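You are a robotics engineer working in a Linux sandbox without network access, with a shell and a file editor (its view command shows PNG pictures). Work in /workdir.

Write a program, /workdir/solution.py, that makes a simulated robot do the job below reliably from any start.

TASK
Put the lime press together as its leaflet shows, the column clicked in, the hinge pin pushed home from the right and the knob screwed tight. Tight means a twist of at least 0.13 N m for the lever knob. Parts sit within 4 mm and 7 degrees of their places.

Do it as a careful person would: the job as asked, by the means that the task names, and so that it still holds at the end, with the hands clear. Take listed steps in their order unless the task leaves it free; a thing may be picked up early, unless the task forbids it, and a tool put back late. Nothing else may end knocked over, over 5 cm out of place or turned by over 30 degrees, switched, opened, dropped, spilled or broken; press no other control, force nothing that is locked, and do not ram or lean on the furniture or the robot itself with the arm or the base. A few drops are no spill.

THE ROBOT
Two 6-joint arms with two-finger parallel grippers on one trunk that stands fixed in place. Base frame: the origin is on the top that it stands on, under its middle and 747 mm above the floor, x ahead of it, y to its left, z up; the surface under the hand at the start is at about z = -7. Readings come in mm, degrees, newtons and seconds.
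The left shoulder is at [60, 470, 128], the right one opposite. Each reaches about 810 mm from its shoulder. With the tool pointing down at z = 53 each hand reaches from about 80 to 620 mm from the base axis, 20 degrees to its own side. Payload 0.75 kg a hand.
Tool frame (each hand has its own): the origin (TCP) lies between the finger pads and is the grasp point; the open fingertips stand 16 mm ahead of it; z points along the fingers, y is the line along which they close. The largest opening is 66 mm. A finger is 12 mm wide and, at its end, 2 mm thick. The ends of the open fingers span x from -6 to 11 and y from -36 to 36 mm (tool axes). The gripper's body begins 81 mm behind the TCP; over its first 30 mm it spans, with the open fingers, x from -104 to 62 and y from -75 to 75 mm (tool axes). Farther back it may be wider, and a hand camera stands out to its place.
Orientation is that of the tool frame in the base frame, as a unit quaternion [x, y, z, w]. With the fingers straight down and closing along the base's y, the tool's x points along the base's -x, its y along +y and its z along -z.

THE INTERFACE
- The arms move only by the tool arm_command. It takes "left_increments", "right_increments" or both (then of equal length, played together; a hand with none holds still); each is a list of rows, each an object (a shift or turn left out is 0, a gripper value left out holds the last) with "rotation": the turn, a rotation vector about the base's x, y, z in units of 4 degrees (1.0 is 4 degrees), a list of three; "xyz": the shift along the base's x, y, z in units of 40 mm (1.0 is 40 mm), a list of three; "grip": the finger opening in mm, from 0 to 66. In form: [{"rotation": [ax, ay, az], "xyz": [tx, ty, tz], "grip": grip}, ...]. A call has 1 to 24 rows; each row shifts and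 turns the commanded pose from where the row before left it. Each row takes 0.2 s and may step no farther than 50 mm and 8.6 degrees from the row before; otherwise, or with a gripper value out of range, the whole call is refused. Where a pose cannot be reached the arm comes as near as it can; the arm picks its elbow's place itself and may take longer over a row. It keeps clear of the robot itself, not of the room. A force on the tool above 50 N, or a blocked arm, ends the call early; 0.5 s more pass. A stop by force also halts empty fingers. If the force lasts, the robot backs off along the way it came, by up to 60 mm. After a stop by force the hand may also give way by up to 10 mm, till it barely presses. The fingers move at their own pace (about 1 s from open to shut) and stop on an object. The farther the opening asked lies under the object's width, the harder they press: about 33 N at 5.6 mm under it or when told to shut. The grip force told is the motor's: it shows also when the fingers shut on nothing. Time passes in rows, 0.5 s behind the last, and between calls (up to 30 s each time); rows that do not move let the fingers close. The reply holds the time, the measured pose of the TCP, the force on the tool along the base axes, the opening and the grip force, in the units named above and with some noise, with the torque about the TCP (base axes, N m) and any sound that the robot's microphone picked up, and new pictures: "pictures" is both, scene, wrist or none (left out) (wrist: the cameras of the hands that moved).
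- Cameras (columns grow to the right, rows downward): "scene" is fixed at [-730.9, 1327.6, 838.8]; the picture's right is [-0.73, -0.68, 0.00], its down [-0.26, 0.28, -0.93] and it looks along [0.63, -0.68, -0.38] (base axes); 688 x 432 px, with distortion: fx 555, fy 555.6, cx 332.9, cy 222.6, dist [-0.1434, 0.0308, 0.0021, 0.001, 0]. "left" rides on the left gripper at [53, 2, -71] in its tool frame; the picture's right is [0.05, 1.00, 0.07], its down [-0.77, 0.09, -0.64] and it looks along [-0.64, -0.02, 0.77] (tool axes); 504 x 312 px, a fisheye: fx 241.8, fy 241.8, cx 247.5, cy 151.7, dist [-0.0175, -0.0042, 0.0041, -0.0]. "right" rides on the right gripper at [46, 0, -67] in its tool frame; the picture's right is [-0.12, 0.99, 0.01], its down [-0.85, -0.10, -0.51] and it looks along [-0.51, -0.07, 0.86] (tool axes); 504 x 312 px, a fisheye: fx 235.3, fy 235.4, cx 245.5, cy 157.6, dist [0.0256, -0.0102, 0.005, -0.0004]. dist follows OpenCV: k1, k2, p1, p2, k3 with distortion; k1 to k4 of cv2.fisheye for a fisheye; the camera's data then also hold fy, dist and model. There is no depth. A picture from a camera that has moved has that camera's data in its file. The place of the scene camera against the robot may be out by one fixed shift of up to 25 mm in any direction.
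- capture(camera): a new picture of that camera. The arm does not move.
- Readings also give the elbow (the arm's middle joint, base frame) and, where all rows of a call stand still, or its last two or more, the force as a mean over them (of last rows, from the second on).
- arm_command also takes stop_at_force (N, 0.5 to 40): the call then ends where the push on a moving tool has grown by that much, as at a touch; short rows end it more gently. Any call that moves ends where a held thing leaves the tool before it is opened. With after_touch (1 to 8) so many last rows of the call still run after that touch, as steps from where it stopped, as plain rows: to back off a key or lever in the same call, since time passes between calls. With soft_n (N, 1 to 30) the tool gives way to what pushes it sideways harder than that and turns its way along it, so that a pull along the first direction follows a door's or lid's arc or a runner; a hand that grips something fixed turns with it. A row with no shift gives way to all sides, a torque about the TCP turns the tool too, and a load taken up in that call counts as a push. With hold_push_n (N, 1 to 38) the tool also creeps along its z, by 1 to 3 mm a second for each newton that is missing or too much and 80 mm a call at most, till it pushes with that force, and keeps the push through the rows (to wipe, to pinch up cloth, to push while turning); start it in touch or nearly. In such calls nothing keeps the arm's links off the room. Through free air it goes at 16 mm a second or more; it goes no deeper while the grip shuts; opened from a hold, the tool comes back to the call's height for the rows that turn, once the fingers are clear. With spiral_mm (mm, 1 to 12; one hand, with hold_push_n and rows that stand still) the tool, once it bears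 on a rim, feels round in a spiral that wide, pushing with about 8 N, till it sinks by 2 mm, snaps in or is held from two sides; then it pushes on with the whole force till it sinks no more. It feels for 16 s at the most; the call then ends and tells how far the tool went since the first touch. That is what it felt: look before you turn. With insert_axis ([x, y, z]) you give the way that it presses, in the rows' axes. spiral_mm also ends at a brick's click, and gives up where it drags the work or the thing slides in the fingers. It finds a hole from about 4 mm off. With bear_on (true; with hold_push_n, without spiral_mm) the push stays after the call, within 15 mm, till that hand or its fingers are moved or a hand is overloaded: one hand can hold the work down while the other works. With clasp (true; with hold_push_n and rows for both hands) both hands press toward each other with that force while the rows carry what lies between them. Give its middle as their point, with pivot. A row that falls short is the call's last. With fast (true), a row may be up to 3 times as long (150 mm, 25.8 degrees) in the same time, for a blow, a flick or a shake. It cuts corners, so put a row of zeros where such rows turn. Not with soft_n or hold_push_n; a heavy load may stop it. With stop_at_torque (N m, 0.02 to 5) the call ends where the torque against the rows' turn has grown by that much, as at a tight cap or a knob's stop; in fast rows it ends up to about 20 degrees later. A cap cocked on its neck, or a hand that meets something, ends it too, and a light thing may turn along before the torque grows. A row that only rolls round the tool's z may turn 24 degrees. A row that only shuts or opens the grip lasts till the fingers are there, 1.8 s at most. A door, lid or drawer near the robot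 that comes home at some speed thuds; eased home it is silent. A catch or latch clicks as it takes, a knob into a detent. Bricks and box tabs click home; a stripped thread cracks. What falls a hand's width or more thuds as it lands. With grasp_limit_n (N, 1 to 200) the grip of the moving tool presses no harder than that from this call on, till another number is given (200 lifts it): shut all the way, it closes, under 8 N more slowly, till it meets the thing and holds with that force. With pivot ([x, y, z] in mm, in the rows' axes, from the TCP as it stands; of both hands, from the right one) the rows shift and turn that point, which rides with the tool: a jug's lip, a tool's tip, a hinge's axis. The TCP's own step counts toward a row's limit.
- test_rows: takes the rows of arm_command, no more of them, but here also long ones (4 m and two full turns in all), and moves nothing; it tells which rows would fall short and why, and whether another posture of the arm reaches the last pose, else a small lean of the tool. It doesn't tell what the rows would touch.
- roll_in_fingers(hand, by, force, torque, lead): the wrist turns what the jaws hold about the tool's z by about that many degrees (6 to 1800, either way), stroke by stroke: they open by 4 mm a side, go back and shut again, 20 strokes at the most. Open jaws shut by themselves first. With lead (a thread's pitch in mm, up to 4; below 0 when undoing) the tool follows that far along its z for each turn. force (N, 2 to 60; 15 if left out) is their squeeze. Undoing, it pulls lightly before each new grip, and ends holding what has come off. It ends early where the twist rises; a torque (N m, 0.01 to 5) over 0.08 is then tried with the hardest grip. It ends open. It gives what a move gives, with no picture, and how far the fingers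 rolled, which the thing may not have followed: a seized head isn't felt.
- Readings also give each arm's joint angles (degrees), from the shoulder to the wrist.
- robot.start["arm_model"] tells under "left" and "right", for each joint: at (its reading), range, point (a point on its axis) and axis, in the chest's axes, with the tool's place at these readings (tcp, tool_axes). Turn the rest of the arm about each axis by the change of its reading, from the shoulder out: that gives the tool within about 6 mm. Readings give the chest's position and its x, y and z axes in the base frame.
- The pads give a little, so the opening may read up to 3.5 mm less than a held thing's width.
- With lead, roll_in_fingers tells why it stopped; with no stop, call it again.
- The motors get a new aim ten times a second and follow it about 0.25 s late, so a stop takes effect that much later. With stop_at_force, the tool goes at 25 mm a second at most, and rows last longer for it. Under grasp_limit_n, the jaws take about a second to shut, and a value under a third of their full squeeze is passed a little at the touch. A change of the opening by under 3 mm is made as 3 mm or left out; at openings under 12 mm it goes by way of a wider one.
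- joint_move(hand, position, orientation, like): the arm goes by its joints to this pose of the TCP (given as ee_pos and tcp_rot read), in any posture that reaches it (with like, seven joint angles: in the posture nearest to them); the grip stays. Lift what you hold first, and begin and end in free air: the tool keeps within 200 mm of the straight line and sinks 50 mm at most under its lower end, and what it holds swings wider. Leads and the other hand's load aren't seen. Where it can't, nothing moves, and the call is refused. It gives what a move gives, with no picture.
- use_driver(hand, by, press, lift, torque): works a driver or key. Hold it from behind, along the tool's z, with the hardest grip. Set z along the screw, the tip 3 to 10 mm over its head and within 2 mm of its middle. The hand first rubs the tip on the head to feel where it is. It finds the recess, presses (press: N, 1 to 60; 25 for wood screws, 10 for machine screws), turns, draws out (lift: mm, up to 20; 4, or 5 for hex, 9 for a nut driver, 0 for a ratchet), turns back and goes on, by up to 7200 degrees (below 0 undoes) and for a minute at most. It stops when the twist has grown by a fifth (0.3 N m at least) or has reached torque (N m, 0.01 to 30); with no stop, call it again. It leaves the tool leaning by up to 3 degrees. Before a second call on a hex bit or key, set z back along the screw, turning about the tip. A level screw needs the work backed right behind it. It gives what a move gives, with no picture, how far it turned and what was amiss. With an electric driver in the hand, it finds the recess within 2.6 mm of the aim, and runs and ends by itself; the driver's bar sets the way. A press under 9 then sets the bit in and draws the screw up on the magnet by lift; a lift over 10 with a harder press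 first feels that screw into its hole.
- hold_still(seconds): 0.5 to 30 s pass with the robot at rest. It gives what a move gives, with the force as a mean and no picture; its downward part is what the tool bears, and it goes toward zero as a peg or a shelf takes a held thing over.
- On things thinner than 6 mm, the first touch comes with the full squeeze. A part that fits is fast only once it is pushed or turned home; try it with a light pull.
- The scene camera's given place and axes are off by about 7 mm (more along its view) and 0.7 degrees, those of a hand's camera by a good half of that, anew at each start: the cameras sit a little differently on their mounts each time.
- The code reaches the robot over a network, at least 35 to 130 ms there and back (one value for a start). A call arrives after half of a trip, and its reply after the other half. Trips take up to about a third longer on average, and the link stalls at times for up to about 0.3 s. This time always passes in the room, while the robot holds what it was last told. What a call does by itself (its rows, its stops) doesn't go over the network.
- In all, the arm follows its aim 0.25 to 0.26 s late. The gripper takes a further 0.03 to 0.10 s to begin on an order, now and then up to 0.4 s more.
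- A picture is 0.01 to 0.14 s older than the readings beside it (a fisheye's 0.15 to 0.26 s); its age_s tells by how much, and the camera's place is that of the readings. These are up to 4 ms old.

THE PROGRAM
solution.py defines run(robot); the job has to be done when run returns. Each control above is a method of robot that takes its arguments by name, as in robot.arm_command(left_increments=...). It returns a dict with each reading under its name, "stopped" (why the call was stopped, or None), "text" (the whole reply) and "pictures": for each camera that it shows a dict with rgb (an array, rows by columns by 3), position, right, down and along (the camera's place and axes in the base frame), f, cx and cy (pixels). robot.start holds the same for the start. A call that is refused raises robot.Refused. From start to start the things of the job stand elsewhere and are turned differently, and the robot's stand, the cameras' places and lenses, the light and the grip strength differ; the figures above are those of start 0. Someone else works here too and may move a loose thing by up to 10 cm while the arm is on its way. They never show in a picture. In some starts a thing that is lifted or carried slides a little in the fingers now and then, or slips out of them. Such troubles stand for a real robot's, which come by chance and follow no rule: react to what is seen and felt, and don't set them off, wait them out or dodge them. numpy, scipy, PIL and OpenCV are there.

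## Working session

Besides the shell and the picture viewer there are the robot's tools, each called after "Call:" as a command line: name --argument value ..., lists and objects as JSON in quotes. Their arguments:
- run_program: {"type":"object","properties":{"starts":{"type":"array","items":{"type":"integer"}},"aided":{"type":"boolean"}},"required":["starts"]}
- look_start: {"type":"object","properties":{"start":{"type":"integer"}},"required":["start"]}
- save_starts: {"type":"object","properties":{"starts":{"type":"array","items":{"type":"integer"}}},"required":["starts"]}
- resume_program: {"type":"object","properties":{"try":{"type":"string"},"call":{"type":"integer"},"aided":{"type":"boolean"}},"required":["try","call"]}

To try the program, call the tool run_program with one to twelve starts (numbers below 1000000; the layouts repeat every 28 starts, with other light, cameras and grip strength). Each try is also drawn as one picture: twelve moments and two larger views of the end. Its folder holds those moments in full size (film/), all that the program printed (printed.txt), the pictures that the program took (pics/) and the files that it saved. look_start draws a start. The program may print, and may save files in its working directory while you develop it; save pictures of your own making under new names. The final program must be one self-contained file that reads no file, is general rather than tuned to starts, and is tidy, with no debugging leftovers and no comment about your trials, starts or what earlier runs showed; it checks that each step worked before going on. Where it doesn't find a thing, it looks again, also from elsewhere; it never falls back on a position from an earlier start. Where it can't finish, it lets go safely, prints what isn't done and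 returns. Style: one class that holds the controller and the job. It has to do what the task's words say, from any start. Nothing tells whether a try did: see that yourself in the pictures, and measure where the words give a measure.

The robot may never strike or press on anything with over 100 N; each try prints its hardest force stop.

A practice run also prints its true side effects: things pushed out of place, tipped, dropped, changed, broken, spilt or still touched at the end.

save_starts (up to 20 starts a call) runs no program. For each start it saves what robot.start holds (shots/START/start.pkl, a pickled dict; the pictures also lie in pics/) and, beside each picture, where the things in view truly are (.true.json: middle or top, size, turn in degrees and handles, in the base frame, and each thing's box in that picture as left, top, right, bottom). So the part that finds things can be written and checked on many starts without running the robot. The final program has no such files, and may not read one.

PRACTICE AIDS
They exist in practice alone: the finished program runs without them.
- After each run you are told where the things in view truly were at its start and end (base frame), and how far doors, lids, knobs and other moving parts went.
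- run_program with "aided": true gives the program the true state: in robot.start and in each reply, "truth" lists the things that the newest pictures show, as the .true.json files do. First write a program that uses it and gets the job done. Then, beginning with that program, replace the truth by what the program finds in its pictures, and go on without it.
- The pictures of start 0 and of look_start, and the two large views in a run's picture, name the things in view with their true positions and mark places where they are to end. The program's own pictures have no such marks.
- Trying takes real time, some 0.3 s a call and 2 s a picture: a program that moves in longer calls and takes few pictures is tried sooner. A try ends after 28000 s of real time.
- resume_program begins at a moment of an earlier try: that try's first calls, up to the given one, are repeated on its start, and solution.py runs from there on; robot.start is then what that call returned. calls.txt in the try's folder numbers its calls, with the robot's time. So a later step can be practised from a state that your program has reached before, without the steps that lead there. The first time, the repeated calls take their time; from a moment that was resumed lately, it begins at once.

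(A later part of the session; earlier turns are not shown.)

```bash
cd /workdir && cat src/c_parts.py src/d_fit.py
```

```text
# ---------------------------------------------------------------- the parts of the press

# Each part's frame has z = 0 where the part stands.  The press's x points to its front, its y to the pin's head.
BOWL_X, TOWER_TOP, COLUMN_LENGTH, HOLE_Z, STUD_X, PIN_RADIUS, CHEEK_Y = 75.0, 85.7, 166.0, 156.0, 146.0, 8.8, 11.4
PLATE_TOP, RACK_TOP, HINGE_Z, PIN_HEAD = 14.3, 10.0, 24.0, 13.7
COLUMN_IN_RACK, FUNNEL_IN_RACK = np.array([-70.6, -40.6, RACK_TOP]), np.array([61.6, -37.4, 14.0])
SEATS = {"column": shift(z=55.7), "cup": shift(BOWL_X, 0, 11.7), "holder": shift(z=TOWER_TOP),
         "funnel": shift(BOWL_X, 0, 69.5), "cone": shift(BOWL_X, 0, 97.5), "spring": shift(z=111.7),
         "head": shift(z=155.7), "lever": shift(z=187.7),
         "pin": shift(0, CHEEK_Y, 211.7 - PIN_RADIUS) @ turn("z", -90), "knob": shift(STUD_X, 0, 224.7)}
# What guides each part into its seat, and how far from the seat the two begin to overlap.
GUIDES = {"column": ("base", 30), "cup": ("base", 3), "holder": ("column", 136), "funnel": ("holder", 26),
          "cone": ("funnel", 10), "spring": ("column", 110), "head": ("column", 66), "lever": ("column", 22.4),
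          "pin": ("lever", 32), "knob": ("lever", 12)}
# How deep in its guide a part may catch on a ledge, and how widely to feel for the way on, along and across the press.
LEDGES = {"column": [(1, 1, 1)], "holder": [(0, 0, 1), (6.5, 1, 0)], "spring": [(6.5, 1.6, 1.6)],
          "head": [(0, 0, 1), (6.5, 1, 0)], "lever": [(0, 0, 1)], "cone": [(1, 2, 2)], "knob": [(0, 1.5, 1.5)]}
# How far from its seat the fingers leave a part at the latest.
SHORT = {"holder": 4.0, "pin": 9.0}
# The point of a part that goes in first, where that is not its origin.
NOSES = {"lever": (0, 0, 11.6), "pin": (32, 0, PIN_RADIUS)}
TONES = {"base": GREEN, "holder": GREEN, "head": GREEN, "lever": GREEN, "pin": BLACK, "knob": BLACK}
ROUND = ("cup", "funnel", "cone", "spring", "knob")


@functools.cache
def solids():
    green, upright = {"bevel": 1.2, "tone": GREEN}, turn("x", 90)
    lying = shift(z=PIN_RADIUS) @ turn("y", 90)
    roof = np.array([(-13, 33), (14, 33), (14, 37), (0, 41.5), (-13, 37)])
    return {
        "base": [pierced(outline(-29.6, 129.7, -54.8, 54.8, 2, [14] * 4), PLATE_TOP, (BOWL_X, 0, 27.4), 11.7,
                         hole_trust=0.3, **green),
                 sleeve((20.45, 17.5), (10.25, 7.4), PLATE_TOP, TOWER_TOP)],
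        "column": [moved(upright, pierced(outline(-10, 10, 0, COLUMN_LENGTH, -7, (9.9, 9.9, 0, 0)), 7,
                                          (0, HOLE_Z, 3.25)))],
        "cup": [lathe([(0, 0), (25.5, 0), (25.5, 49.5), (23.7, 49.5), (23.7, 1.5), (0, 1.5)],
                      tone=(PLAIN, PLAIN, BRIGHT, DARK, PLAIN), trust=(0, 0.7, 1, 1.5, 0, 0))],
        "holder": [sleeve((17.6, 14.75), (10.4, 7.55), 0, 26), block(16.6, 44, -8.9, 8.9, 0, 10, **green),
                   moved(shift(BOWL_X), lathe([(33.9, 0), (33.9, 9.8), (24.85, 9.8), (24.85, 0), (33.9, 0)],
                                              **green))],
        "funnel": [lathe([(2.6, 0), (4.7, 0), (4.7, 5.5), (24, 19.5), (24, 26), (29.4, 26), (29.4, 37.8),
                          (27.5, 37.8), (27.5, 28), (22, 28), (22, 20.4), (2.6, 7), (2.6, 0)],
                         tone=[PLAIN] * 6 + [BRIGHT, DARK, BRIGHT, DARK, BRIGHT, DARK])],
        "cone": [lathe([(0, 0), (26.2, 0), (26.2, 1.3), (18.3, 1.3), (18.2, 10), (16.5, 17), (13.5, 23), (9.5, 28),
                        (5, 32), (0, 35.3)], tone=BRIGHT, trust=(1, 1, 1, 0, 1, 1, 1, 1, 1, 1))],
        "spring": [lathe([(15.4, 0), (15.4, 44), (13.3, 44), (13.3, 0), (15.4, 0)], bevel=1,
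                         tone=(BRIGHT, BRIGHT, PLAIN, PLAIN), trust=(1, 1, 0.3, 0, 1))],
        "head": [sleeve((17.6, 14.75), (10.4, 7.55), 0, 32), block(16.6, 84, -9, 9, 24.3, 32, **green),
                 moved(shift(BOWL_X), lathe([(0, 0), (27.7, 0), (27.5, 5), (26.5, 10), (24.5, 15), (21, 19), (15, 22),
                                             (9, 24.5), (0, 25)], trust=0.6))],
        "lever": [block(67.5, 84, -7.1, 7.1, 0, 25, **green), block(14, 158, -7.4, 7.4, 25, 37, **green),
                  *(moved(upright, pierced(outline(-12.2, 24, 11.6, 37, y, [4] * 4), y + 3.8, (0, 24, 3.3),
                                           tone=GREEN)) for y in (-CHEEK_Y, CHEEK_Y - 3.8)),
                  moved(upright, capped([np.c_[roof, np.full(5, y)] for y in (-7.6, 7.6)], tone=GREEN)),
                  moved(shift(STUD_X), lathe([(0, 37), (3.5, 37), (3.5, 48.6), (0, 48.6)], 16))],
        "pin": [moved(lying, lathe([(0, -13.7), (PIN_RADIUS, -13.7), (PIN_RADIUS, 0), (0, 0)], 24, tone=BLACK)),
                moved(lying, lathe([(0, 0), (2.9, 0), (2.9, 28), (1.6, 32), (0, 32)], 16))],
        "knob": [lathe([(0, 0), (9.4, 0), (12.3, 4), (14.9, 9), (15.6, 14), (15.6, 19), (13.9, 24), (11, 26.8),
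                        (6, 29), (0, 29.5)], tone=BLACK)],
        "rack": [block(-104.6, 104.6, -74.7, 74.7, 0, RACK_TOP),
                 pierced(outline(27.8, 95.4, -71.3, -3.4, RACK_TOP), 40, (61.6, -37.4, 25.4)),
                 block(-91.6, -50.1, -58.6, -22.7, RACK_TOP, 39.5), block(-97, -56, 27.3, 62.6, RACK_TOP, 20),
                 block(-19, -1, -30, -22, RACK_TOP, 19)],
        "leaflet": [moved(turn("y", -54), block(0, 330, -212, 212, -2, 0, tone=BRIGHT))],
    }


# ---------------------------------------------------------------- the robot's own shape

# Pieces are given by two rectangles (x0, x1, y0, y1, z); a finger's y counts from its pad.
FINGER = (((-22.7, 20, 5.6, 27.6, -42), (-2.3, 7.5, 0, 1.8, 16)),
          ((-27, 29, 6, 34, -62), (-23, 27, 5.6, 30, -42)), ((-18, 20, 4, 34, -78), (-20, 22, 4, 34, -62)))


def piece(lower, upper):
    return np.array([outline(*lower), outline(*upper)])


def finger_pieces(opening):
    pieces = [piece(*ends) + (0, opening / 2, 0) for ends in FINGER]
    return [side for corners in pieces for side in (corners, corners[:, ::-1] * (1, -1, 1))]


def fingertips(opening):
    """The edges of the fingers that stand out against the room for the hand's own camera."""
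    root = [(19.1, 27.6, -42), (-22.7, 27.6, -42), (-22.7, 5.65, -42), (23, 5.65, -42)]
    tip = [(7.7, 1.8, 16), (-2.3, 1.8, 16), (-2.3, 0.05, 16), (7.3, 0.05, 16)]
    corners = np.array([0.8 * np.array(root) + 0.2 * np.array(tip), tip]) + (0, opening / 2, 0)
    return shape_of([capped(list(side), tone=BLACK, trust=(0, 0, 1, 1))
                     for side in (corners, corners[:, ::-1] * (1, -1, 1))])


def clear_of_fingers(lens, mount, opening, size):
    """The mask of the pixels that show the room."""
    spots = np.dstack(np.meshgrid(np.arange(size[1]), np.arange(size[0])))
    clear = (norm(spots - lens.centre) < 0.505 * size[1]).astype(np.uint8)
    clear[[0, -1]] = clear[:, [0, -1]] = 0
    for lower, upper in finger_pieces(opening):
        rings = pixels(lens, apply(inverse(mount), np.linspace(lower, upper, 6)))
        for pair in zip(rings, rings[1:]):
            cv2.fillConvexPoly(clear, cv2.convexHull(np.concatenate(pair).round().astype(np.int32)), 0)
    return cv2.erode(clear, cv2.getStructuringElement(cv2.MORPH_ELLIPSE, (7, 7)))


def box(x0, x1, y0, y1, z0, z1):
    return piece((x0, x1, y0, y1, z0), (x0, x1, y0, y1, z1))


def cells_of(pieces):
    """Convex pieces with their bounding planes."""
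    corners = np.array(pieces, float)
    lower, upper = corners[:, 0], corners[:, 1]
    sides = unit(np.cross(np.roll(upper, -1, axis=1) - lower, upper - np.roll(lower, -1, axis=1)))
    normals = np.concatenate([sides, np.broadcast_to([UP, -UP], (len(corners), 2, 3))], axis=1)
    corners = corners.reshape(-1, 8, 3)
    return Record(corners=corners, planes=np.dstack([normals, -(normals @ corners.transpose(0, 2, 1)).max(axis=2)]))


@functools.cache
def arm_cells(opening):
    """The fingers, the rail, the camera, the bracket, the wrist and the two links, each in its link's frame."""
    hand = [*finger_pieces(opening), box(-28, 28, -75, 75, -106, -72), box(28, 66, -18, 18, -92, -62),
            box(-117, -28, -25, 25, -145, -88), box(-32, 32, -45, 45, -222, -106)]
    cells = cells_of([*hand, box(-25, 25, -40, 40, 0, FOREARM), piece((-25, 25, -45, 45, 0), (-25, 85, -45, 45, 325))])
    cells.links = [5] * len(hand) + [3, 1]
    return cells


def cloud_of(faces, spacing):
    """Points all over the faces, about that far apart."""
    points = []
    for corners in faces:
        a, b, c = np.roll(corners, -np.argmin(norm(corners - np.roll(corners, -1, axis=0))), axis=0)
        edge = np.linspace(a, b, int(2 + 1.5 * norm(b - a) / spacing))
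        points.append(np.linspace(edge, c, int(2 + 1.5 * norm(c - a) / spacing)).reshape(-1, 3))
    points = np.concatenate([faces.reshape(-1, 3), *points])
    return points[np.unique(np.floor(points / spacing) @ (1e8, 1e4, 1), return_index=True)[1]]


@functools.lru_cache(maxsize=32)
def part_shape(name, scale):
    shape = shape_of(solids()[name], scale)
    bounds = [scale * np.c_[solid.faces.min(axis=(0, 1)), solid.faces.max(axis=(0, 1))] for solid in solids()[name]]
    shape.cells, shape.core = cells_of([box(*bound.ravel()) for bound in bounds]), bounds[0].mean(axis=1)
    shape.cloud = cloud_of(shape.faces, 14 if name == "leaflet" else 5.5)
    return shape


def in_press(name, scale):
    return pose_of(scale * SEATS[name][:3, 3], SEATS[name][:3, :3]) if name in SEATS else np.eye(4)


@functools.lru_cache(maxsize=2)
def press_shape(names, scale):
    return shape_of([moved(in_press(name, scale), part_shape(name, scale)) for name in names])


def symmetries(name, scale, step=15):
    """The turns that leave a part as it is."""
    if name == "pin":
        axis = shift(z=scale * PIN_RADIUS)
        return [axis @ turn("x", angle) @ inverse(axis) for angle in range(0, 360, step)]
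    turns = [turn("z", angle) for angle in range(0, 360, step if name in ROUND else 180 if name == "column" else 360)]
    if name == "spring":
        turns += [shift(z=part_shape(name, scale).high[2]) @ DOWN @ spin for spin in turns]
    return turns


@functools.cache
def resting_poses(name, scale):
    """The ways in which a part can lie with its core over the origin, the upright one first."""
    shape = part_shape(name, scale)
    volumes = np.linalg.det(shape.faces)
    corners = shape.faces.reshape(-1, 3) - volumes @ shape.faces.sum(axis=1) / (4 * volumes.sum())
    hull, downs = ConvexHull(corners), [-UP]
    turns = np.array(symmetries(name, scale))[:, :3, :3]
    for k in np.argsort(-hull.equations[:, 3]):
        down = hull.equations[k, :3]
        bears = np.linalg.lstsq(corners[hull.simplices[k]].T, down, rcond=None)[0].min() > -1e-6
        low = hull.equations[k, 3] > -32 * scale
        if bears and low and angle_between((turns @ down)[:, None], np.array(downs)).min() > 30:
            downs.append(down)
    rests = []
    for down in downs:
        tipped = pose_of((0, 0, 0), Rotation.align_vectors([-UP], [down])[0].as_matrix())
        rests.append(shift(*-apply(tipped, shape.core)[:2], -apply(tipped, shape.faces)[..., 2].min()) @ tipped)
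    return [shift(*-shape.core[:2]), *rests[1:]]

# ---------------------------------------------------------------- fitting shapes to pictures


def channels(rgb):
    """The smoothed picture with its greenness as a fourth channel."""
    image = cv2.GaussianBlur(rgb.astype(np.float32), (0, 0), 0.7)
    return np.dstack([image, 150 * (image[..., 1] - image[..., 0]) / (image[..., 1] + image[..., 0] + 30)])


def body_of(shape, pose, spread=None, about=None, hand=None):
    """A shape at a pose.  With a spread (three shifts and turns in the frame about) a fit may move it."""
    about = shift(*apply(pose, shape.middle)) if about is None else about
    return Record(shape=shape, pose=pose, spread=spread, about=about, hand=hand, support=0.0, seen=0.0)


def visible_edges(view, body, bodies):
    """The body's edge points that show in a view, with their pixels and normals there."""
    eye = view.pose[:3, 3]
    local, normal, weight, tone, keep = contours(body.shape, apply(inverse(body.pose), eye))
    world = apply(body.pose, local)
    spots = project(view, world)
    shown = sample(view.clear, spots[None], cv2.INTER_NEAREST)[0] > 0 if len(spots) else np.zeros(0, bool)
    for other in bodies:
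        if other is not body:
            middle = apply(other.pose, other.shape.middle) - eye
            near = np.flatnonzero(shown & (norm(np.cross(unit(world - eye), middle)) < other.shape.radius))
            if len(near):
                back = inverse(other.pose)
                lifted = world[near] + 1.5 * unit(eye - world[near])
                shown[near] = ~hidden(other.shape.faces, apply(back, eye), apply(back, lifted))
    across = project(view, apply(body.pose, local + 0.1 * normal)) - spots
    weight = np.minimum(weight * view.lens.focal[0] / norm(world - eye) / 4, 1.5)
    return Record(view=view, body=body, local=local[shown], spots=spots[shown], across=unit(across[shown]),
                  weight=weight[shown], tone=tone[shown], keep=keep[shown])


def find_steps(edges, reach):
    """Adds the steps in colour that cross each edge point's normal: their offsets and how plain they are."""
    offsets = np.arange(-reach - 1, reach + 1.1, 0.5)
    across, aside = edges.across[:, None], (edges.across @ [[0, 1], [-1, 0]])[:, None]
    line = edges.spots[:, None] + offsets[:, None] * across
    rows = [sample(edges.view.image, line + k * aside, cv2.INTER_CUBIC) for k in (-1.5, 0, 1.5)]
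    mean = sum(rows) / 3
    step = mean[:, :-2] - mean[:, 2:]
    slope = norm(step)
    suits = 0.4 + 0.6 * np.clip(2 * dot(unit(step[:, 1:-1]), edges.tone[:, None]), -0.5, 1)
    suits[~edges.tone.any(axis=1)] = 1
    skew = norm(rows[2] - rows[0])[:, 2:-2] / 3
    before, peak, after = slope[:, :-2], slope[:, 1:-1], slope[:, 2:]
    plain = (peak > before) * (peak >= after) * peak ** 2 / (peak ** 2 + edges.view.grain ** 2)
    plain *= (peak ** 2 / (peak ** 2 + 2 * skew ** 2 + 1e-6)) ** 2
    plain *= suits ** 2 * peak / (ndimage.maximum_filter1d(suits * peak, 13, axis=1) + 1e-6)
    place = offsets[2:-2] + 0.25 * np.clip((after - before) / (2 * peak - before - after + 1e-6), -1, 1)
    best = np.argsort(-plain, axis=1)[:, :6]
    edges.place, edges.plain = (np.take_along_axis(x, best, axis=1) for x in (place, plain))


def pull_of(edges, blur):
    """World points, their pixel gradients, how far the picture's steps pull them, and how surely."""
    world = apply(edges.body.pose, edges.local)
    spots = project(edges.view, world[None] + 0.1 * np.eye(4, 3)[:, None])
    slope = dot(spots[:3] - spots[3], edges.across).T / 0.1
    miss = edges.place - dot(spots[3] - edges.spots, edges.across)[:, None]
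    share = edges.plain * np.exp(-0.5 * (miss / blur) ** 2)
    total = share.sum(axis=1)
    return world, slope, dot(share ** 2, miss) / (dot(share, share) + 1e-12), total / (total + 0.15)


def twist_rows(world, slope, frame):
    axes = frame[:3, :3]
    return np.c_[slope @ axes, np.radians(np.cross(world - frame[:3, 3], slope) @ axes)]


def gather_edges(views, bodies, blockers, reach):
    found = [visible_edges(view, body, [*bodies, *blockers]) for view in views for body in bodies]
    found = [edges for edges in found if len(edges.spots) > 3]
    for edges in found:
        find_steps(edges, reach)
    return found


def fit(views, bodies, blockers=(), blurs=(4, 2, 1), leader=None):
    """Moves the bodies that have a spread onto the edges in the views, and rates how well all are borne out.

    Each view may be a little off, except against what its own hand holds.  With a leader, things are placed
    as that hand sees them.
    """
    wobble = {hand: np.repeat((0.4, 0.08), 3) * (1 if leader is None else 0.1 if hand == leader else 3)
              for hand in HANDS}
    views = [Record(**{**vars(view), "about": view.pose, "spread": wobble[view.hand]}) for view in views]
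    free = [body for body in bodies if body.spread is not None] + views
    starts = [item.pose for item in free]
    slot = {id(item): slice(6 * k, 6 * k + 6) for k, item in enumerate(free)}
    prior = np.concatenate([item.spread for item in free]) ** -2.0
    state, found, normal = np.zeros(len(prior)), [], np.diag(prior)
    for blur in blurs:
        found = gather_edges(views, bodies, blockers, 2 + 2.5 * blur)
        for softness in blur * np.array([1, 1, 0.85, 0.7, 0.6]):
            normal, drive = np.diag(prior), -prior * state
            for edges in found:
                world, slope, miss, sure = pull_of(edges, softness)
                rows = np.zeros((len(world), len(state)))
                if edges.body.spread is not None:
                    rows[:, slot[id(edges.body)]] = twist_rows(world, slope, edges.body.about)
                if edges.body.hand != edges.view.hand:
                    rows[:, slot[id(edges.view)]] = -twist_rows(world, slope, edges.view.about)
                weighted = rows.T * (edges.weight * sure / (0.7 + 0.3 * softness) ** 2)
                normal, drive = normal + weighted @ rows, drive + weighted @ miss
            state += np.linalg.solve(normal, drive)
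            for item, start in zip(free, starts):
                item.pose = item.about @ from_six(state[slot[id(item)]]) @ inverse(item.about) @ start
    doubt = np.sqrt(np.diag(np.linalg.inv(normal)))
    for body in bodies:
        own = [edges for edges in found if edges.body is body]
        body.seen = sum(edges.weight.sum() for edges in own)
        body.support = sum(edges.weight @ pull_of(edges, 0.6)[3] for edges in own) / (body.seen + 3)
        if body.spread is not None:
            body.change, body.doubt = state[slot[id(body)]], doubt[slot[id(body)]]
    return views
```

```bash
cd /workdir && cat src/e_calibrate.py src/f_search.py src/g_paths.py
```

```text
# ---------------------------------------------------------------- calibration

# For each arm: the offsets of its six joints, then the shift and turn of its camera on the mount.
ERROR_SPREAD = np.array([1.2, 1.2, 1.2, 2.5, 2.5, 2.5, 4.5, 4.5, 4.5, 0.4, 0.4, 0.4])
ERROR_SLOT = {"left": slice(0, 12), "right": slice(12, 24)}


def place_view(view, errors):
    """Sets the poses of a view's tool and camera from its readings."""
    own = errors[ERROR_SLOT[view.hand]]
    view.tool = forward(view.hand, view.joints + own[:6])
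    view.pose = view.tool @ stepped(view.mount, own[6:])


def prepare(view, errors):
    """Readies a new view for fitting."""
    place_view(view, errors)
    view.clear = clear_of_fingers(view.lens, inverse(view.tool) @ view.pose, view.opening, view.rgb.shape)
    view.image = channels(view.rgb)
    steps = norm(view.image[::2, 1::2] - view.image[::2, ::2])
    view.grain = 1.5 + 2 * np.percentile(steps[view.clear[::2, ::2] > 0], 35)
    return view


def finger_sight(views):
    """A view in which the room is evened out, so that only the open fingers show."""
    image = channels(np.percentile([view.rgb for view in views], 65, axis=0))
    return Record(**{**vars(views[0]), "image": image, "grain": 12.0,
                     "clear": np.pad(np.ones(np.subtract(image.shape[:2], 8), np.uint8), 4),
                     "fingers": body_of(fingertips(views[0].opening), np.eye(4), hand=views[0].hand)})


def error_effects(view, errors, size):
    """How the errors shift and turn the camera in the world, and against its own tool."""
    own = errors[ERROR_SLOT[view.hand]]
    joints = jacobian(view.hand, view.joints + own[:6])
    joints[:3] += np.radians(np.cross(joints[3:].T, view.pose[:3, 3] - view.tool[:3, 3]).T)
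    mount = np.kron(np.eye(2), view.tool[:3, :3])
    effects = np.zeros((2, 6, size))
    effects[0, :, ERROR_SLOT[view.hand]] = np.c_[joints, mount]
    effects[1, :, ERROR_SLOT[view.hand]] = np.c_[0 * joints, mount]
    return effects


def features_of(view):
    grey = cv2.cvtColor(view.rgb, cv2.COLOR_RGB2GRAY)
    finder = cv2.SIFT_create(1000, contrastThreshold=0.008, edgeThreshold=12, enable_precise_upscale=True)
    found, marks = finder.detectAndCompute(grey, cv2.erode(view.clear, np.ones((7, 7))))
    if len(found) < 10:
        return None
    return rays(view.lens, [spot.pt for spot in found]), np.sqrt(marks / marks.sum(axis=1, keepdims=True))


def link_views(views):
    """Pairs of views with the rays, in their cameras' frames, to the spots that both show."""
    features, links = [features_of(view) for view in views], []
    for (a, one), (b, two) in itertools.combinations(zip(views, features), 2):
        if one is None or two is None:
            continue
        gap = 2 - 2 * one[1] @ two[1].T
        best, runners = gap.argmin(axis=1), np.partition(gap, 1, axis=1)
        mutual = gap.argmin(axis=0)[best] == np.arange(len(best))
        good = np.flatnonzero((runners[:, 0] < 0.66 * runners[:, 1]) & mutual)
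        link = Record(a=a, b=b, one=one[0][good], two=two[0][best[good]])
        likely = np.abs(link_misses(link)[0]) < 50
        link.one, link.two = link.one[likely], link.two[likely]
        if len(link.one) >= 15:
            flat = [ray[:, :2] / ray[:, 2:] for ray in (link.one, link.two)]
            agree = cv2.findEssentialMat(*flat, np.eye(3), cv2.RANSAC, 0.99, 0.005, 120)[1]
            if agree is not None and agree.sum() >= 14:
                link.one, link.two = link.one[agree[:, 0] > 0], link.two[agree[:, 0] > 0]
                links.append(link)
    return links


def link_misses(link):
    """By how many pixels the paired rays miss each other, and how that changes as each camera moves."""
    u, v = link.one @ link.a.pose[:3, :3].T, link.two @ link.b.pose[:3, :3].T
    base = link.b.pose[:3, 3] - link.a.pose[:3, 3]
    size = link.a.lens.focal[0] / (np.hypot(norm(np.cross(base, u)), norm(np.cross(base, v))) + 1e-6)
    miss = np.cross(u, v) @ base * size
    growth = 2 * base - u * (u @ base)[:, None] - v * (v @ base)[:, None]
    slide = np.cross(u, v) * size[:, None] - growth * (miss * (size / link.a.lens.focal[0]) ** 2)[:, None]
    swing_a = np.radians(np.cross(u, np.cross(v, base))) * size[:, None]
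    swing_b = np.radians(np.cross(v, np.cross(base, u))) * size[:, None]
    return miss, np.c_[-slide, swing_a], np.c_[slide, swing_b]


def calibrate(errors, views, links, own_sights, bodies=(), blurs=(1, 1)):
    """Fits the arms' errors to the linked views, the fingers in own_sights and the bodies on the table.

    Returns the errors, and by how much the table has to rise and the bodies to grow.
    """
    size = 26 + 3 * len(bodies)
    prior = np.r_[ERROR_SPREAD, ERROR_SPREAD, 10, 3, np.full(size - 26, 20)] ** -2.0
    state, starts = np.r_[errors, np.zeros(size - 24)], [body.pose for body in bodies]
    slot = {id(body): [26 + 3 * k, 27 + 3 * k, 24, 28 + 3 * k] for k, body in enumerate(bodies)}
    everything = [*views, *own_sights]

    def update():
        for view in everything:
            place_view(view, state)
        for sight in own_sights:
            sight.fingers.pose = sight.tool
        for body, start in zip(bodies, starts):
            x, y, z, spin = state[slot[id(body)]]
            body.pose = stepped(start, np.array([x, y, z, 0, 0, spin]))

    update()
    for blur in blurs:
        found = gather_edges(views, bodies, (), 2 + 2.5 * blur)
        for sight in own_sights:
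            found += gather_edges([sight], [sight.fingers], (), 2 + 2.5 * blur)
        unscaled = [edges.local for edges in found]
        for softness in blur * np.array([1, 0.9, 0.75, 0.6]):
            effects = {id(view): error_effects(view, state, size) for view in everything}
            terms = []
            for link in links:
                miss, by_a, by_b = link_misses(link)
                weight = (1 + (miss / softness) ** 2) ** -2 / softness ** 2 / (1 + len(miss) / 60)
                terms.append((by_a @ effects[id(link.a)][0] + by_b @ effects[id(link.b)][0], -miss, weight))
            for edges, local in zip(found, unscaled):
                own = edges.body.hand is not None
                edges.local = local if own else local * (1 + state[25] / 100)
                world, slope, miss, sure = pull_of(edges, softness)
                rows = -twist_rows(world, slope, shift(*edges.view.pose[:3, 3])) @ effects[id(edges.view)][int(own)]
                if not own:
                    origin = edges.body.pose[:3, 3]
                    rows[:, slot[id(edges.body)]] = twist_rows(world, slope, shift(*origin))[:, [0, 1, 2, 5]]
                    rows[:, 25] = dot(world - origin, slope) / 100
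                terms.append((rows, miss, edges.weight * sure / (0.7 + 0.7 * softness) ** 2))
            normal = np.diag(prior) + sum((rows.T * weight) @ rows for rows, _, weight in terms)
            state += np.linalg.solve(normal, sum(rows.T @ (weight * miss) for rows, miss, weight in terms)
                                     - prior * state)
            update()
    return state[:24], state[24], 1 + state[25] / 100



# ---------------------------------------------------------------- searching the table

# Here places and turns on the table are complex numbers.
CHART_STEP = 2.0
WORK_AREA = (-30 - 600j, 720 + 420j)
VIVID = "vivid"


def flat(vectors):
    return vectors[..., 0] + 1j * vectors[..., 1]


def lattice(low, high, step):
    return np.arange(low.real, high.real, step) + 1j * np.arange(low.imag, high.imag, step)[:, None]


def at_height(places, z):
    return np.stack(np.broadcast_arrays(places.real, places.imag, z), axis=-1)


def tone_share(views, points, tone):
    """In what share of the views each point shows green, black or any vivid colour."""
    hits, count = np.zeros(len(points)), np.full(len(points), 0.3)
    for view in views:
        if tone == GREEN:
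            mask = (view.image[..., 3] > 7) & (view.image[..., 1] > 1.08 * view.image[..., 2])
        elif tone == BLACK:
            red = view.image[..., 0]
            mask = (red < 0.6 * np.median(red[view.clear > 0])) | (red < 0.6 * cv2.blur(red, (61, 61)))
            mask &= view.image[..., 3] < 12
        else:
            hue = np.log((view.image[..., 0:3:2] + 20) / (view.image[..., 1:2] + 20))
            wood = np.median(hue[view.clear > 0], axis=0)
            mask = norm(hue - np.clip(hue @ wood / (wood @ wood), 0, 1.3)[..., None] * wood) > 0.2
        spots = np.clip(project(view, points).round().astype(int), 0, np.subtract(mask.shape[::-1], 1))
        shown = view.clear[spots[:, 1], spots[:, 0]]
        hits += shown * cv2.dilate(mask.astype(np.uint8), np.ones((5, 5)))[spots[:, 1], spots[:, 0]]
        count += shown
    return hits / count


def under(body, places, margin):
    """Which places lie under a body, or within the margin of that."""
    rim = cv2.convexHull(apply(body.pose, body.shape.cloud)[:, :2].astype(np.float32))[:, 0] @ (1, 1j)
    sides = np.roll(rim, -1) - rim
    inside = np.abs(places - rim.mean()) < 2 * body.shape.radius + margin
    inside[inside] = (((places[inside, None] - rim) / sides).imag * np.abs(sides)).min(axis=1, initial=999) > -margin
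    return inside


def chart_of(view, places, z, tone, blur):
    """The view's edges as they fall on a level plane: their doubled direction, the tone's slope, and the mask."""
    spots = cv2.resize(project(view, at_height(cv2.resize(places.view(float).reshape(*places.shape, 2), None, fx=0.25,
                                                          fy=0.25) @ (1, 1j), z)), places.shape[::-1])
    image, clear = sample(view.image, spots), sample(view.clear, spots, cv2.INTER_NEAREST)
    dx, dy = (cv2.Sobel(image, -1, k, 1 - k, scale=1 / 8) for k in (1, 0))
    xx, yy, xy = (np.einsum("ijk,ijk->ij", a, b) for a, b in ((dx, dx), (dy, dy), (dx, dy)))
    gain, tone = clear / (xx + yy + np.float32(view.grain ** 2)), unit(np.array(tone)).astype(np.float32)
    field = np.dstack([(xx - yy) * gain, 2 * xy * gain, dx @ tone * np.sqrt(gain), dy @ tone * np.sqrt(gain)])
    return cv2.GaussianBlur(field, (0, 0), blur / CHART_STEP), clear


def templates_of(shape, rest, tone, count):
    """Edge points of the resting shape from 24 sides and 4 heights, and what a chart should hold at them."""
    points, wanted = [], []
    for side, rise in np.ndindex(24, 4):
        eye = apply(turn("z", 15 * side) @ turn("y", -35 - 15 * rise), (max(350, 2 * shape.radius), 0, 0))
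        local, normal, weight, tones, _ = contours(shape, apply(inverse(rest), eye))
        chosen = np.searchsorted(np.cumsum(weight), weight.sum() * (np.arange(count) + 0.5) / count)
        way = np.exp(-1j * np.angle(flat(normal[chosen] @ rest[:3, :3].T)))
        points.append(apply(rest, local[chosen]))
        wanted.append(np.c_[way ** 2, -way * (tones[chosen] @ unit(np.array(tone)))])
    return np.array(points, np.float32), np.array(wanted, np.complex64)


def search(views, shape, rest, tone, places, levels, yaws, step, count=40):
    """The poses in which the resting shape best matches the views, with their scores.

    Each of the places, which lie a step apart, is tried at its level and with each of the yaws.
    """
    points, wanted = templates_of(shape, rest, tone, count)
    offsets, heights, floor = flat(points), points[..., 2], levels.min()
    turns = np.tile(np.exp(1j * np.radians(yaws)), len(places)).astype(np.complex64)
    places, levels = np.repeat(places, len(yaws)).astype(np.complex64), np.repeat(levels, len(yaws)).astype(np.float32)
    border = (np.abs(offsets).max() + min(1.5 * heights.max(), 300) + 10) * (1 + 1j)
    corner = complex(places.real.min(), places.imag.min()) - border
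    area = lattice(corner, complex(places.real.max(), places.imag.max()) + border, CHART_STEP)
    total, shown = np.zeros(len(places)), np.full(len(places), 0.1 * len(views))
    for view in views:
        field, clear = chart_of(view, area, floor, tone, 0.4 * step)
        foot, height = complex(flat(view.pose[:3, 3])), float(view.pose[2, 3])
        reach = cv2.dilate(clear, np.ones((int(shape.radius / CHART_STEP),) * 2))
        cell = (places - corner) / CHART_STEP
        rise = np.degrees(np.arctan2(height - levels, np.abs(foot - places)))
        near = np.flatnonzero((reach[cell.imag.astype(int), cell.real.astype(int)] > 0) & (rise > 25))
        for some in np.array_split(near, 1 + len(near) // 4000) if len(near) else ():
            side = np.round(np.angle((foot - places[some]) / turns[some], deg=True) / 15).astype(int) % 24
            kind = 4 * side + np.clip(np.round((rise[some] - 35) / 15), 0, 3).astype(int)
            stretch = float(height - floor) / np.maximum(height - levels[some, None] - heights[kind], 20)
            spots = (places[some, None] - foot + turns[some, None] * offsets[kind]) * stretch + complex(foot - corner)
            spots = (spots / CHART_STEP).view(np.float32).reshape(len(some), count, 2)
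            match = np.einsum("ijk,ijk->ki", cv2.remap(field, spots, None, cv2.INTER_LINEAR).view(np.complex64),
                              wanted[kind])
            weight = np.sin(np.radians(rise[some])) ** 2 / count
            total[some] += weight * (match[0] / turns[some] ** 2 + match[1] / turns[some]).real
            shown[some] += weight * cv2.remap(clear, spots, None, cv2.INTER_NEAREST).sum(axis=1)
    score, found = total / shown, []
    while len(found) < 4 and score.max() > 0.6 * (found[0][0] if found else 0):
        best = score.argmax()
        pose = shift(*at_height(places[best], levels[best])) @ turn("z", np.angle(turns[best], deg=True)) @ rest
        found.append((score[best], pose))
        score[(np.abs(places - places[best]) < 25) & ((turns / turns[best]).real > 0)] = 0
    return found


# ---------------------------------------------------------------- room to move

FAR = 40.0
FINGER_BONUS = 8.0


@functools.cache
def fixture_cloud():
    """The robot's mast and the feet of its arms."""
    mast = [lathe([(0, 0), (55, 0), (55, 50), (40, 100), (0, 100)], 16),
            moved(shift(z=100) @ turn("y", -15), block(-20, 20, -25, 25, 0, 400))]
    foot = [block(-200, 105, -105, 105, 0, 12), lathe([(0, 12), (72, 12), (72, 70), (0, 70)], 16)]
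    feet = [moved(shift(*SHOULDER[hand][:2]), solid) for hand in HANDS for solid in foot]
    return cloud_of(shape_of(mast + feet).faces, 14)


@functools.cache
def arm_clouds():
    return [cloud_of(capped(list(corners.reshape(2, 4, 3))).faces, 14) for corners in arm_cells(50).corners]


@functools.cache
def hand_shape(opening):
    return shape_of([capped(list(corners.reshape(2, 4, 3)), trust=0) for corners in arm_cells(opening).corners[:10]])


def arm_cloud(hand, q):
    links = link_poses(hand, q)
    return np.concatenate([apply(links[k], cloud) for k, cloud in zip(arm_cells(50).links, arm_clouds())])


def gaps(cells, frames, cloud, floor):
    """How far each cell, placed in its frame, stays from the cloud and the floor."""
    axes, origins = frames[:, :3, :3].transpose(0, 2, 1), frames[:, None, :3, 3]
    corners, normals = cells.corners @ axes + origins, cells.planes[..., :3] @ axes
    offsets = cells.planes[..., 3] - dot(normals, origins)
    low, high = corners.min(axis=1) - FAR, corners.max(axis=1) + FAR
    result = np.minimum(low[:, 2] + FAR - floor, FAR)
    result[10:] = FAR
    for group in np.split(np.arange(len(corners)), [k for k in (6, 10) if k < len(corners)]):
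        inside = (cloud > low[group].min(axis=0)[:, None]) & (cloud < high[group].max(axis=0)[:, None])
        distance = normals[group] @ cloud[:, inside.all(axis=0)] + offsets[group, :, None]
        result[group] = np.minimum(result[group], distance.max(axis=1).min(axis=1, initial=FAR))
    return result


def arm_room(hand, q, opening, cloud, floor):
    """The arm's least distance from anything.  The fingers may come closer than the rest."""
    cells = arm_cells(round(opening))
    room = gaps(cells, np.array(link_poses(hand, q))[cells.links], cloud, floor)
    return min(room[:6].min() + FINGER_BONUS, room[6:].min())


def part_room(shape, pose, cloud, floor=-np.inf):
    return gaps(shape.cells, pose[None], cloud, floor).min()


def joint_distance(a, b):
    """Roughly how far the hand travels between two postures."""
    return norm((a - b) * (8, 7, 6, 3.5, 3.5, 2))


def raised(hand, q, height):
    """The posture with the tool higher, and drawn toward the shoulder as far as that takes."""
    tool = forward(hand, q)
    inward = -turn("z", q[0])[:2, 0]
    options = (joints_for(hand, shift(*inward * back, height) @ tool, 8) for back in range(0, 240, 20))
    return next((option for option in options if option is not None and option[4] > 12), q)


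def find_route(hand, start, goal, room, margin):
    """Postures that lead from start to goal with the margin kept, or as much of it as the two ends allow."""
    ends = [(end, room(end) - 2) for end in (start, goal)]

    def free(a, b):
        stations = np.linspace(a, b, int(3 + joint_distance(a, b) / 20))
        return all(room(q) >= min(margin, *(least + margin * joint_distance(q, end) / 150 for end, least in ends))
                   for q in (*stations[2::4], *stations[::4], *stations[1::2]))

    nodes = [start, goal] + [raised(hand, end, height) for end in (start, goal) for height in (40, 100, 170, 250)]
    nodes += [np.r_[end[0], shoulder, 85, end[3:]] for end in (start, goal) for shoulder in (-15, -45)]
    dice, tested = np.random.default_rng(0), {}
    for _ in range(4):
        cost = joint_distance(np.array(nodes)[:, None], np.array(nodes)) + 30
        while True:
            for (i, j), passable in tested.items():
                cost[i, j] = cost[j, i] = cost[i, j] * passable
            behind, path = dijkstra(cost, indices=1, return_predecessors=True)[1], [0]
            if behind[0] < 0:
                break
            while path[-1] != 1:
                i, j = path[-1], behind[path[-1]]
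                if (i, j) not in tested:
                    tested[i, j] = free(nodes[i], nodes[j])
                if not tested[i, j]:
                    break
                path.append(j)
            else:
                return [nodes[k] for k in path]
        extra = [node + dice.normal(0, (10, 10, 10, 15, 15, 40)) for node in nodes[:14]]
        nodes += [q for q in extra if q[4] > 12 and joints_for(hand, forward(hand, q), 8) is not None
                  and room(q) > margin]
    return None


def paced(hand, postures, pace):
    """The path through the postures, cut into rows of at most that many mm; it starts and ends gently."""
    path = []
    for a, b in zip(postures, postures[1:]):
        tools = [forward(hand, q) for q in np.linspace(a, b, 9)]
        steps = np.array([step_between(one, two) for one, two in zip(tools, tools[1:])])
        count = int(1 + 8.3 * max(norm(steps[:, :3]).max() / pace, norm(steps[:, 3:]).max() / min(8.4, pace / 3)))
        path += list(np.linspace(a, b, count + 1)[1:])
    if len(path) > 2 and pace > 15:
        path = [0.6 * postures[0] + 0.4 * path[0], *path[:-1],
                *(path[-1] + rest * (path[-2] - path[-1]) for rest in (0.4, 0.1, 0))]
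    return path


def slides(base, clouds):
    """Every pose to which the base can be slid: poses, the pose before each, and the clouds met on the way.

    The first cloud stays where it is; the others may be cleared away, and count as one bit each.
    """
    half = (base.shape.high - base.shape.low)[:2] / 2 + 11
    middle = flat(apply(base.pose, base.shape.core))
    places = middle + lattice(*(12 * np.round((corner - middle) / 12) for corner in (90 - 400j, 600 + 150j)), 12)
    turns = flat(base.pose[:2, 0]) * np.exp(1j * np.radians(np.arange(0, 360, 10)))
    met = np.zeros((len(turns), *places.shape), int)
    for (k, spin), (bit, cloud) in itertools.product(enumerate(turns), enumerate(clouds)):
        points, spots = (at_height(items / spin, 0)[..., :2] / half for items in (flat(cloud), places))
        met[k] += (KDTree(points).query(spots, p=np.inf, distance_upper_bound=1)[0] < 1) << bit
    nodes, start = np.arange(met.size).reshape(met.shape), np.abs(places - middle).argmin()
    toll = 1 + 10 * np.bitwise_count(met.ravel()).astype(float) + 1000 * (met.ravel() & 1)
    graph = sparse.csr_array((met.size, met.size))
    for step in itertools.product((-1, 0, 1), repeat=3):
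        a, b = (grid[:, 1:-1, 1:-1].ravel() for grid in (nodes, np.roll(nodes, step, (0, 1, 2))))
        graph += sparse.csr_array((norm(step) * toll[b], (a, b)), graph.shape)
    far, before = dijkstra(graph, indices=start, return_predecessors=True)
    met, steps = met.ravel(), np.where(np.isfinite(far), 0, 999)
    met[start] = 0
    for node in np.argsort(far)[1:np.isfinite(far).sum()]:
        met[node], steps[node] = met[node] | met[before[node]], steps[before[node]] + 1
    turns = np.repeat(turns, places.size)
    origins = np.tile(places.ravel(), len(nodes)) - turns * flat(base.shape.core)
    return Record(origins=origins, turns=turns, before=before, met=met, steps=steps)
```

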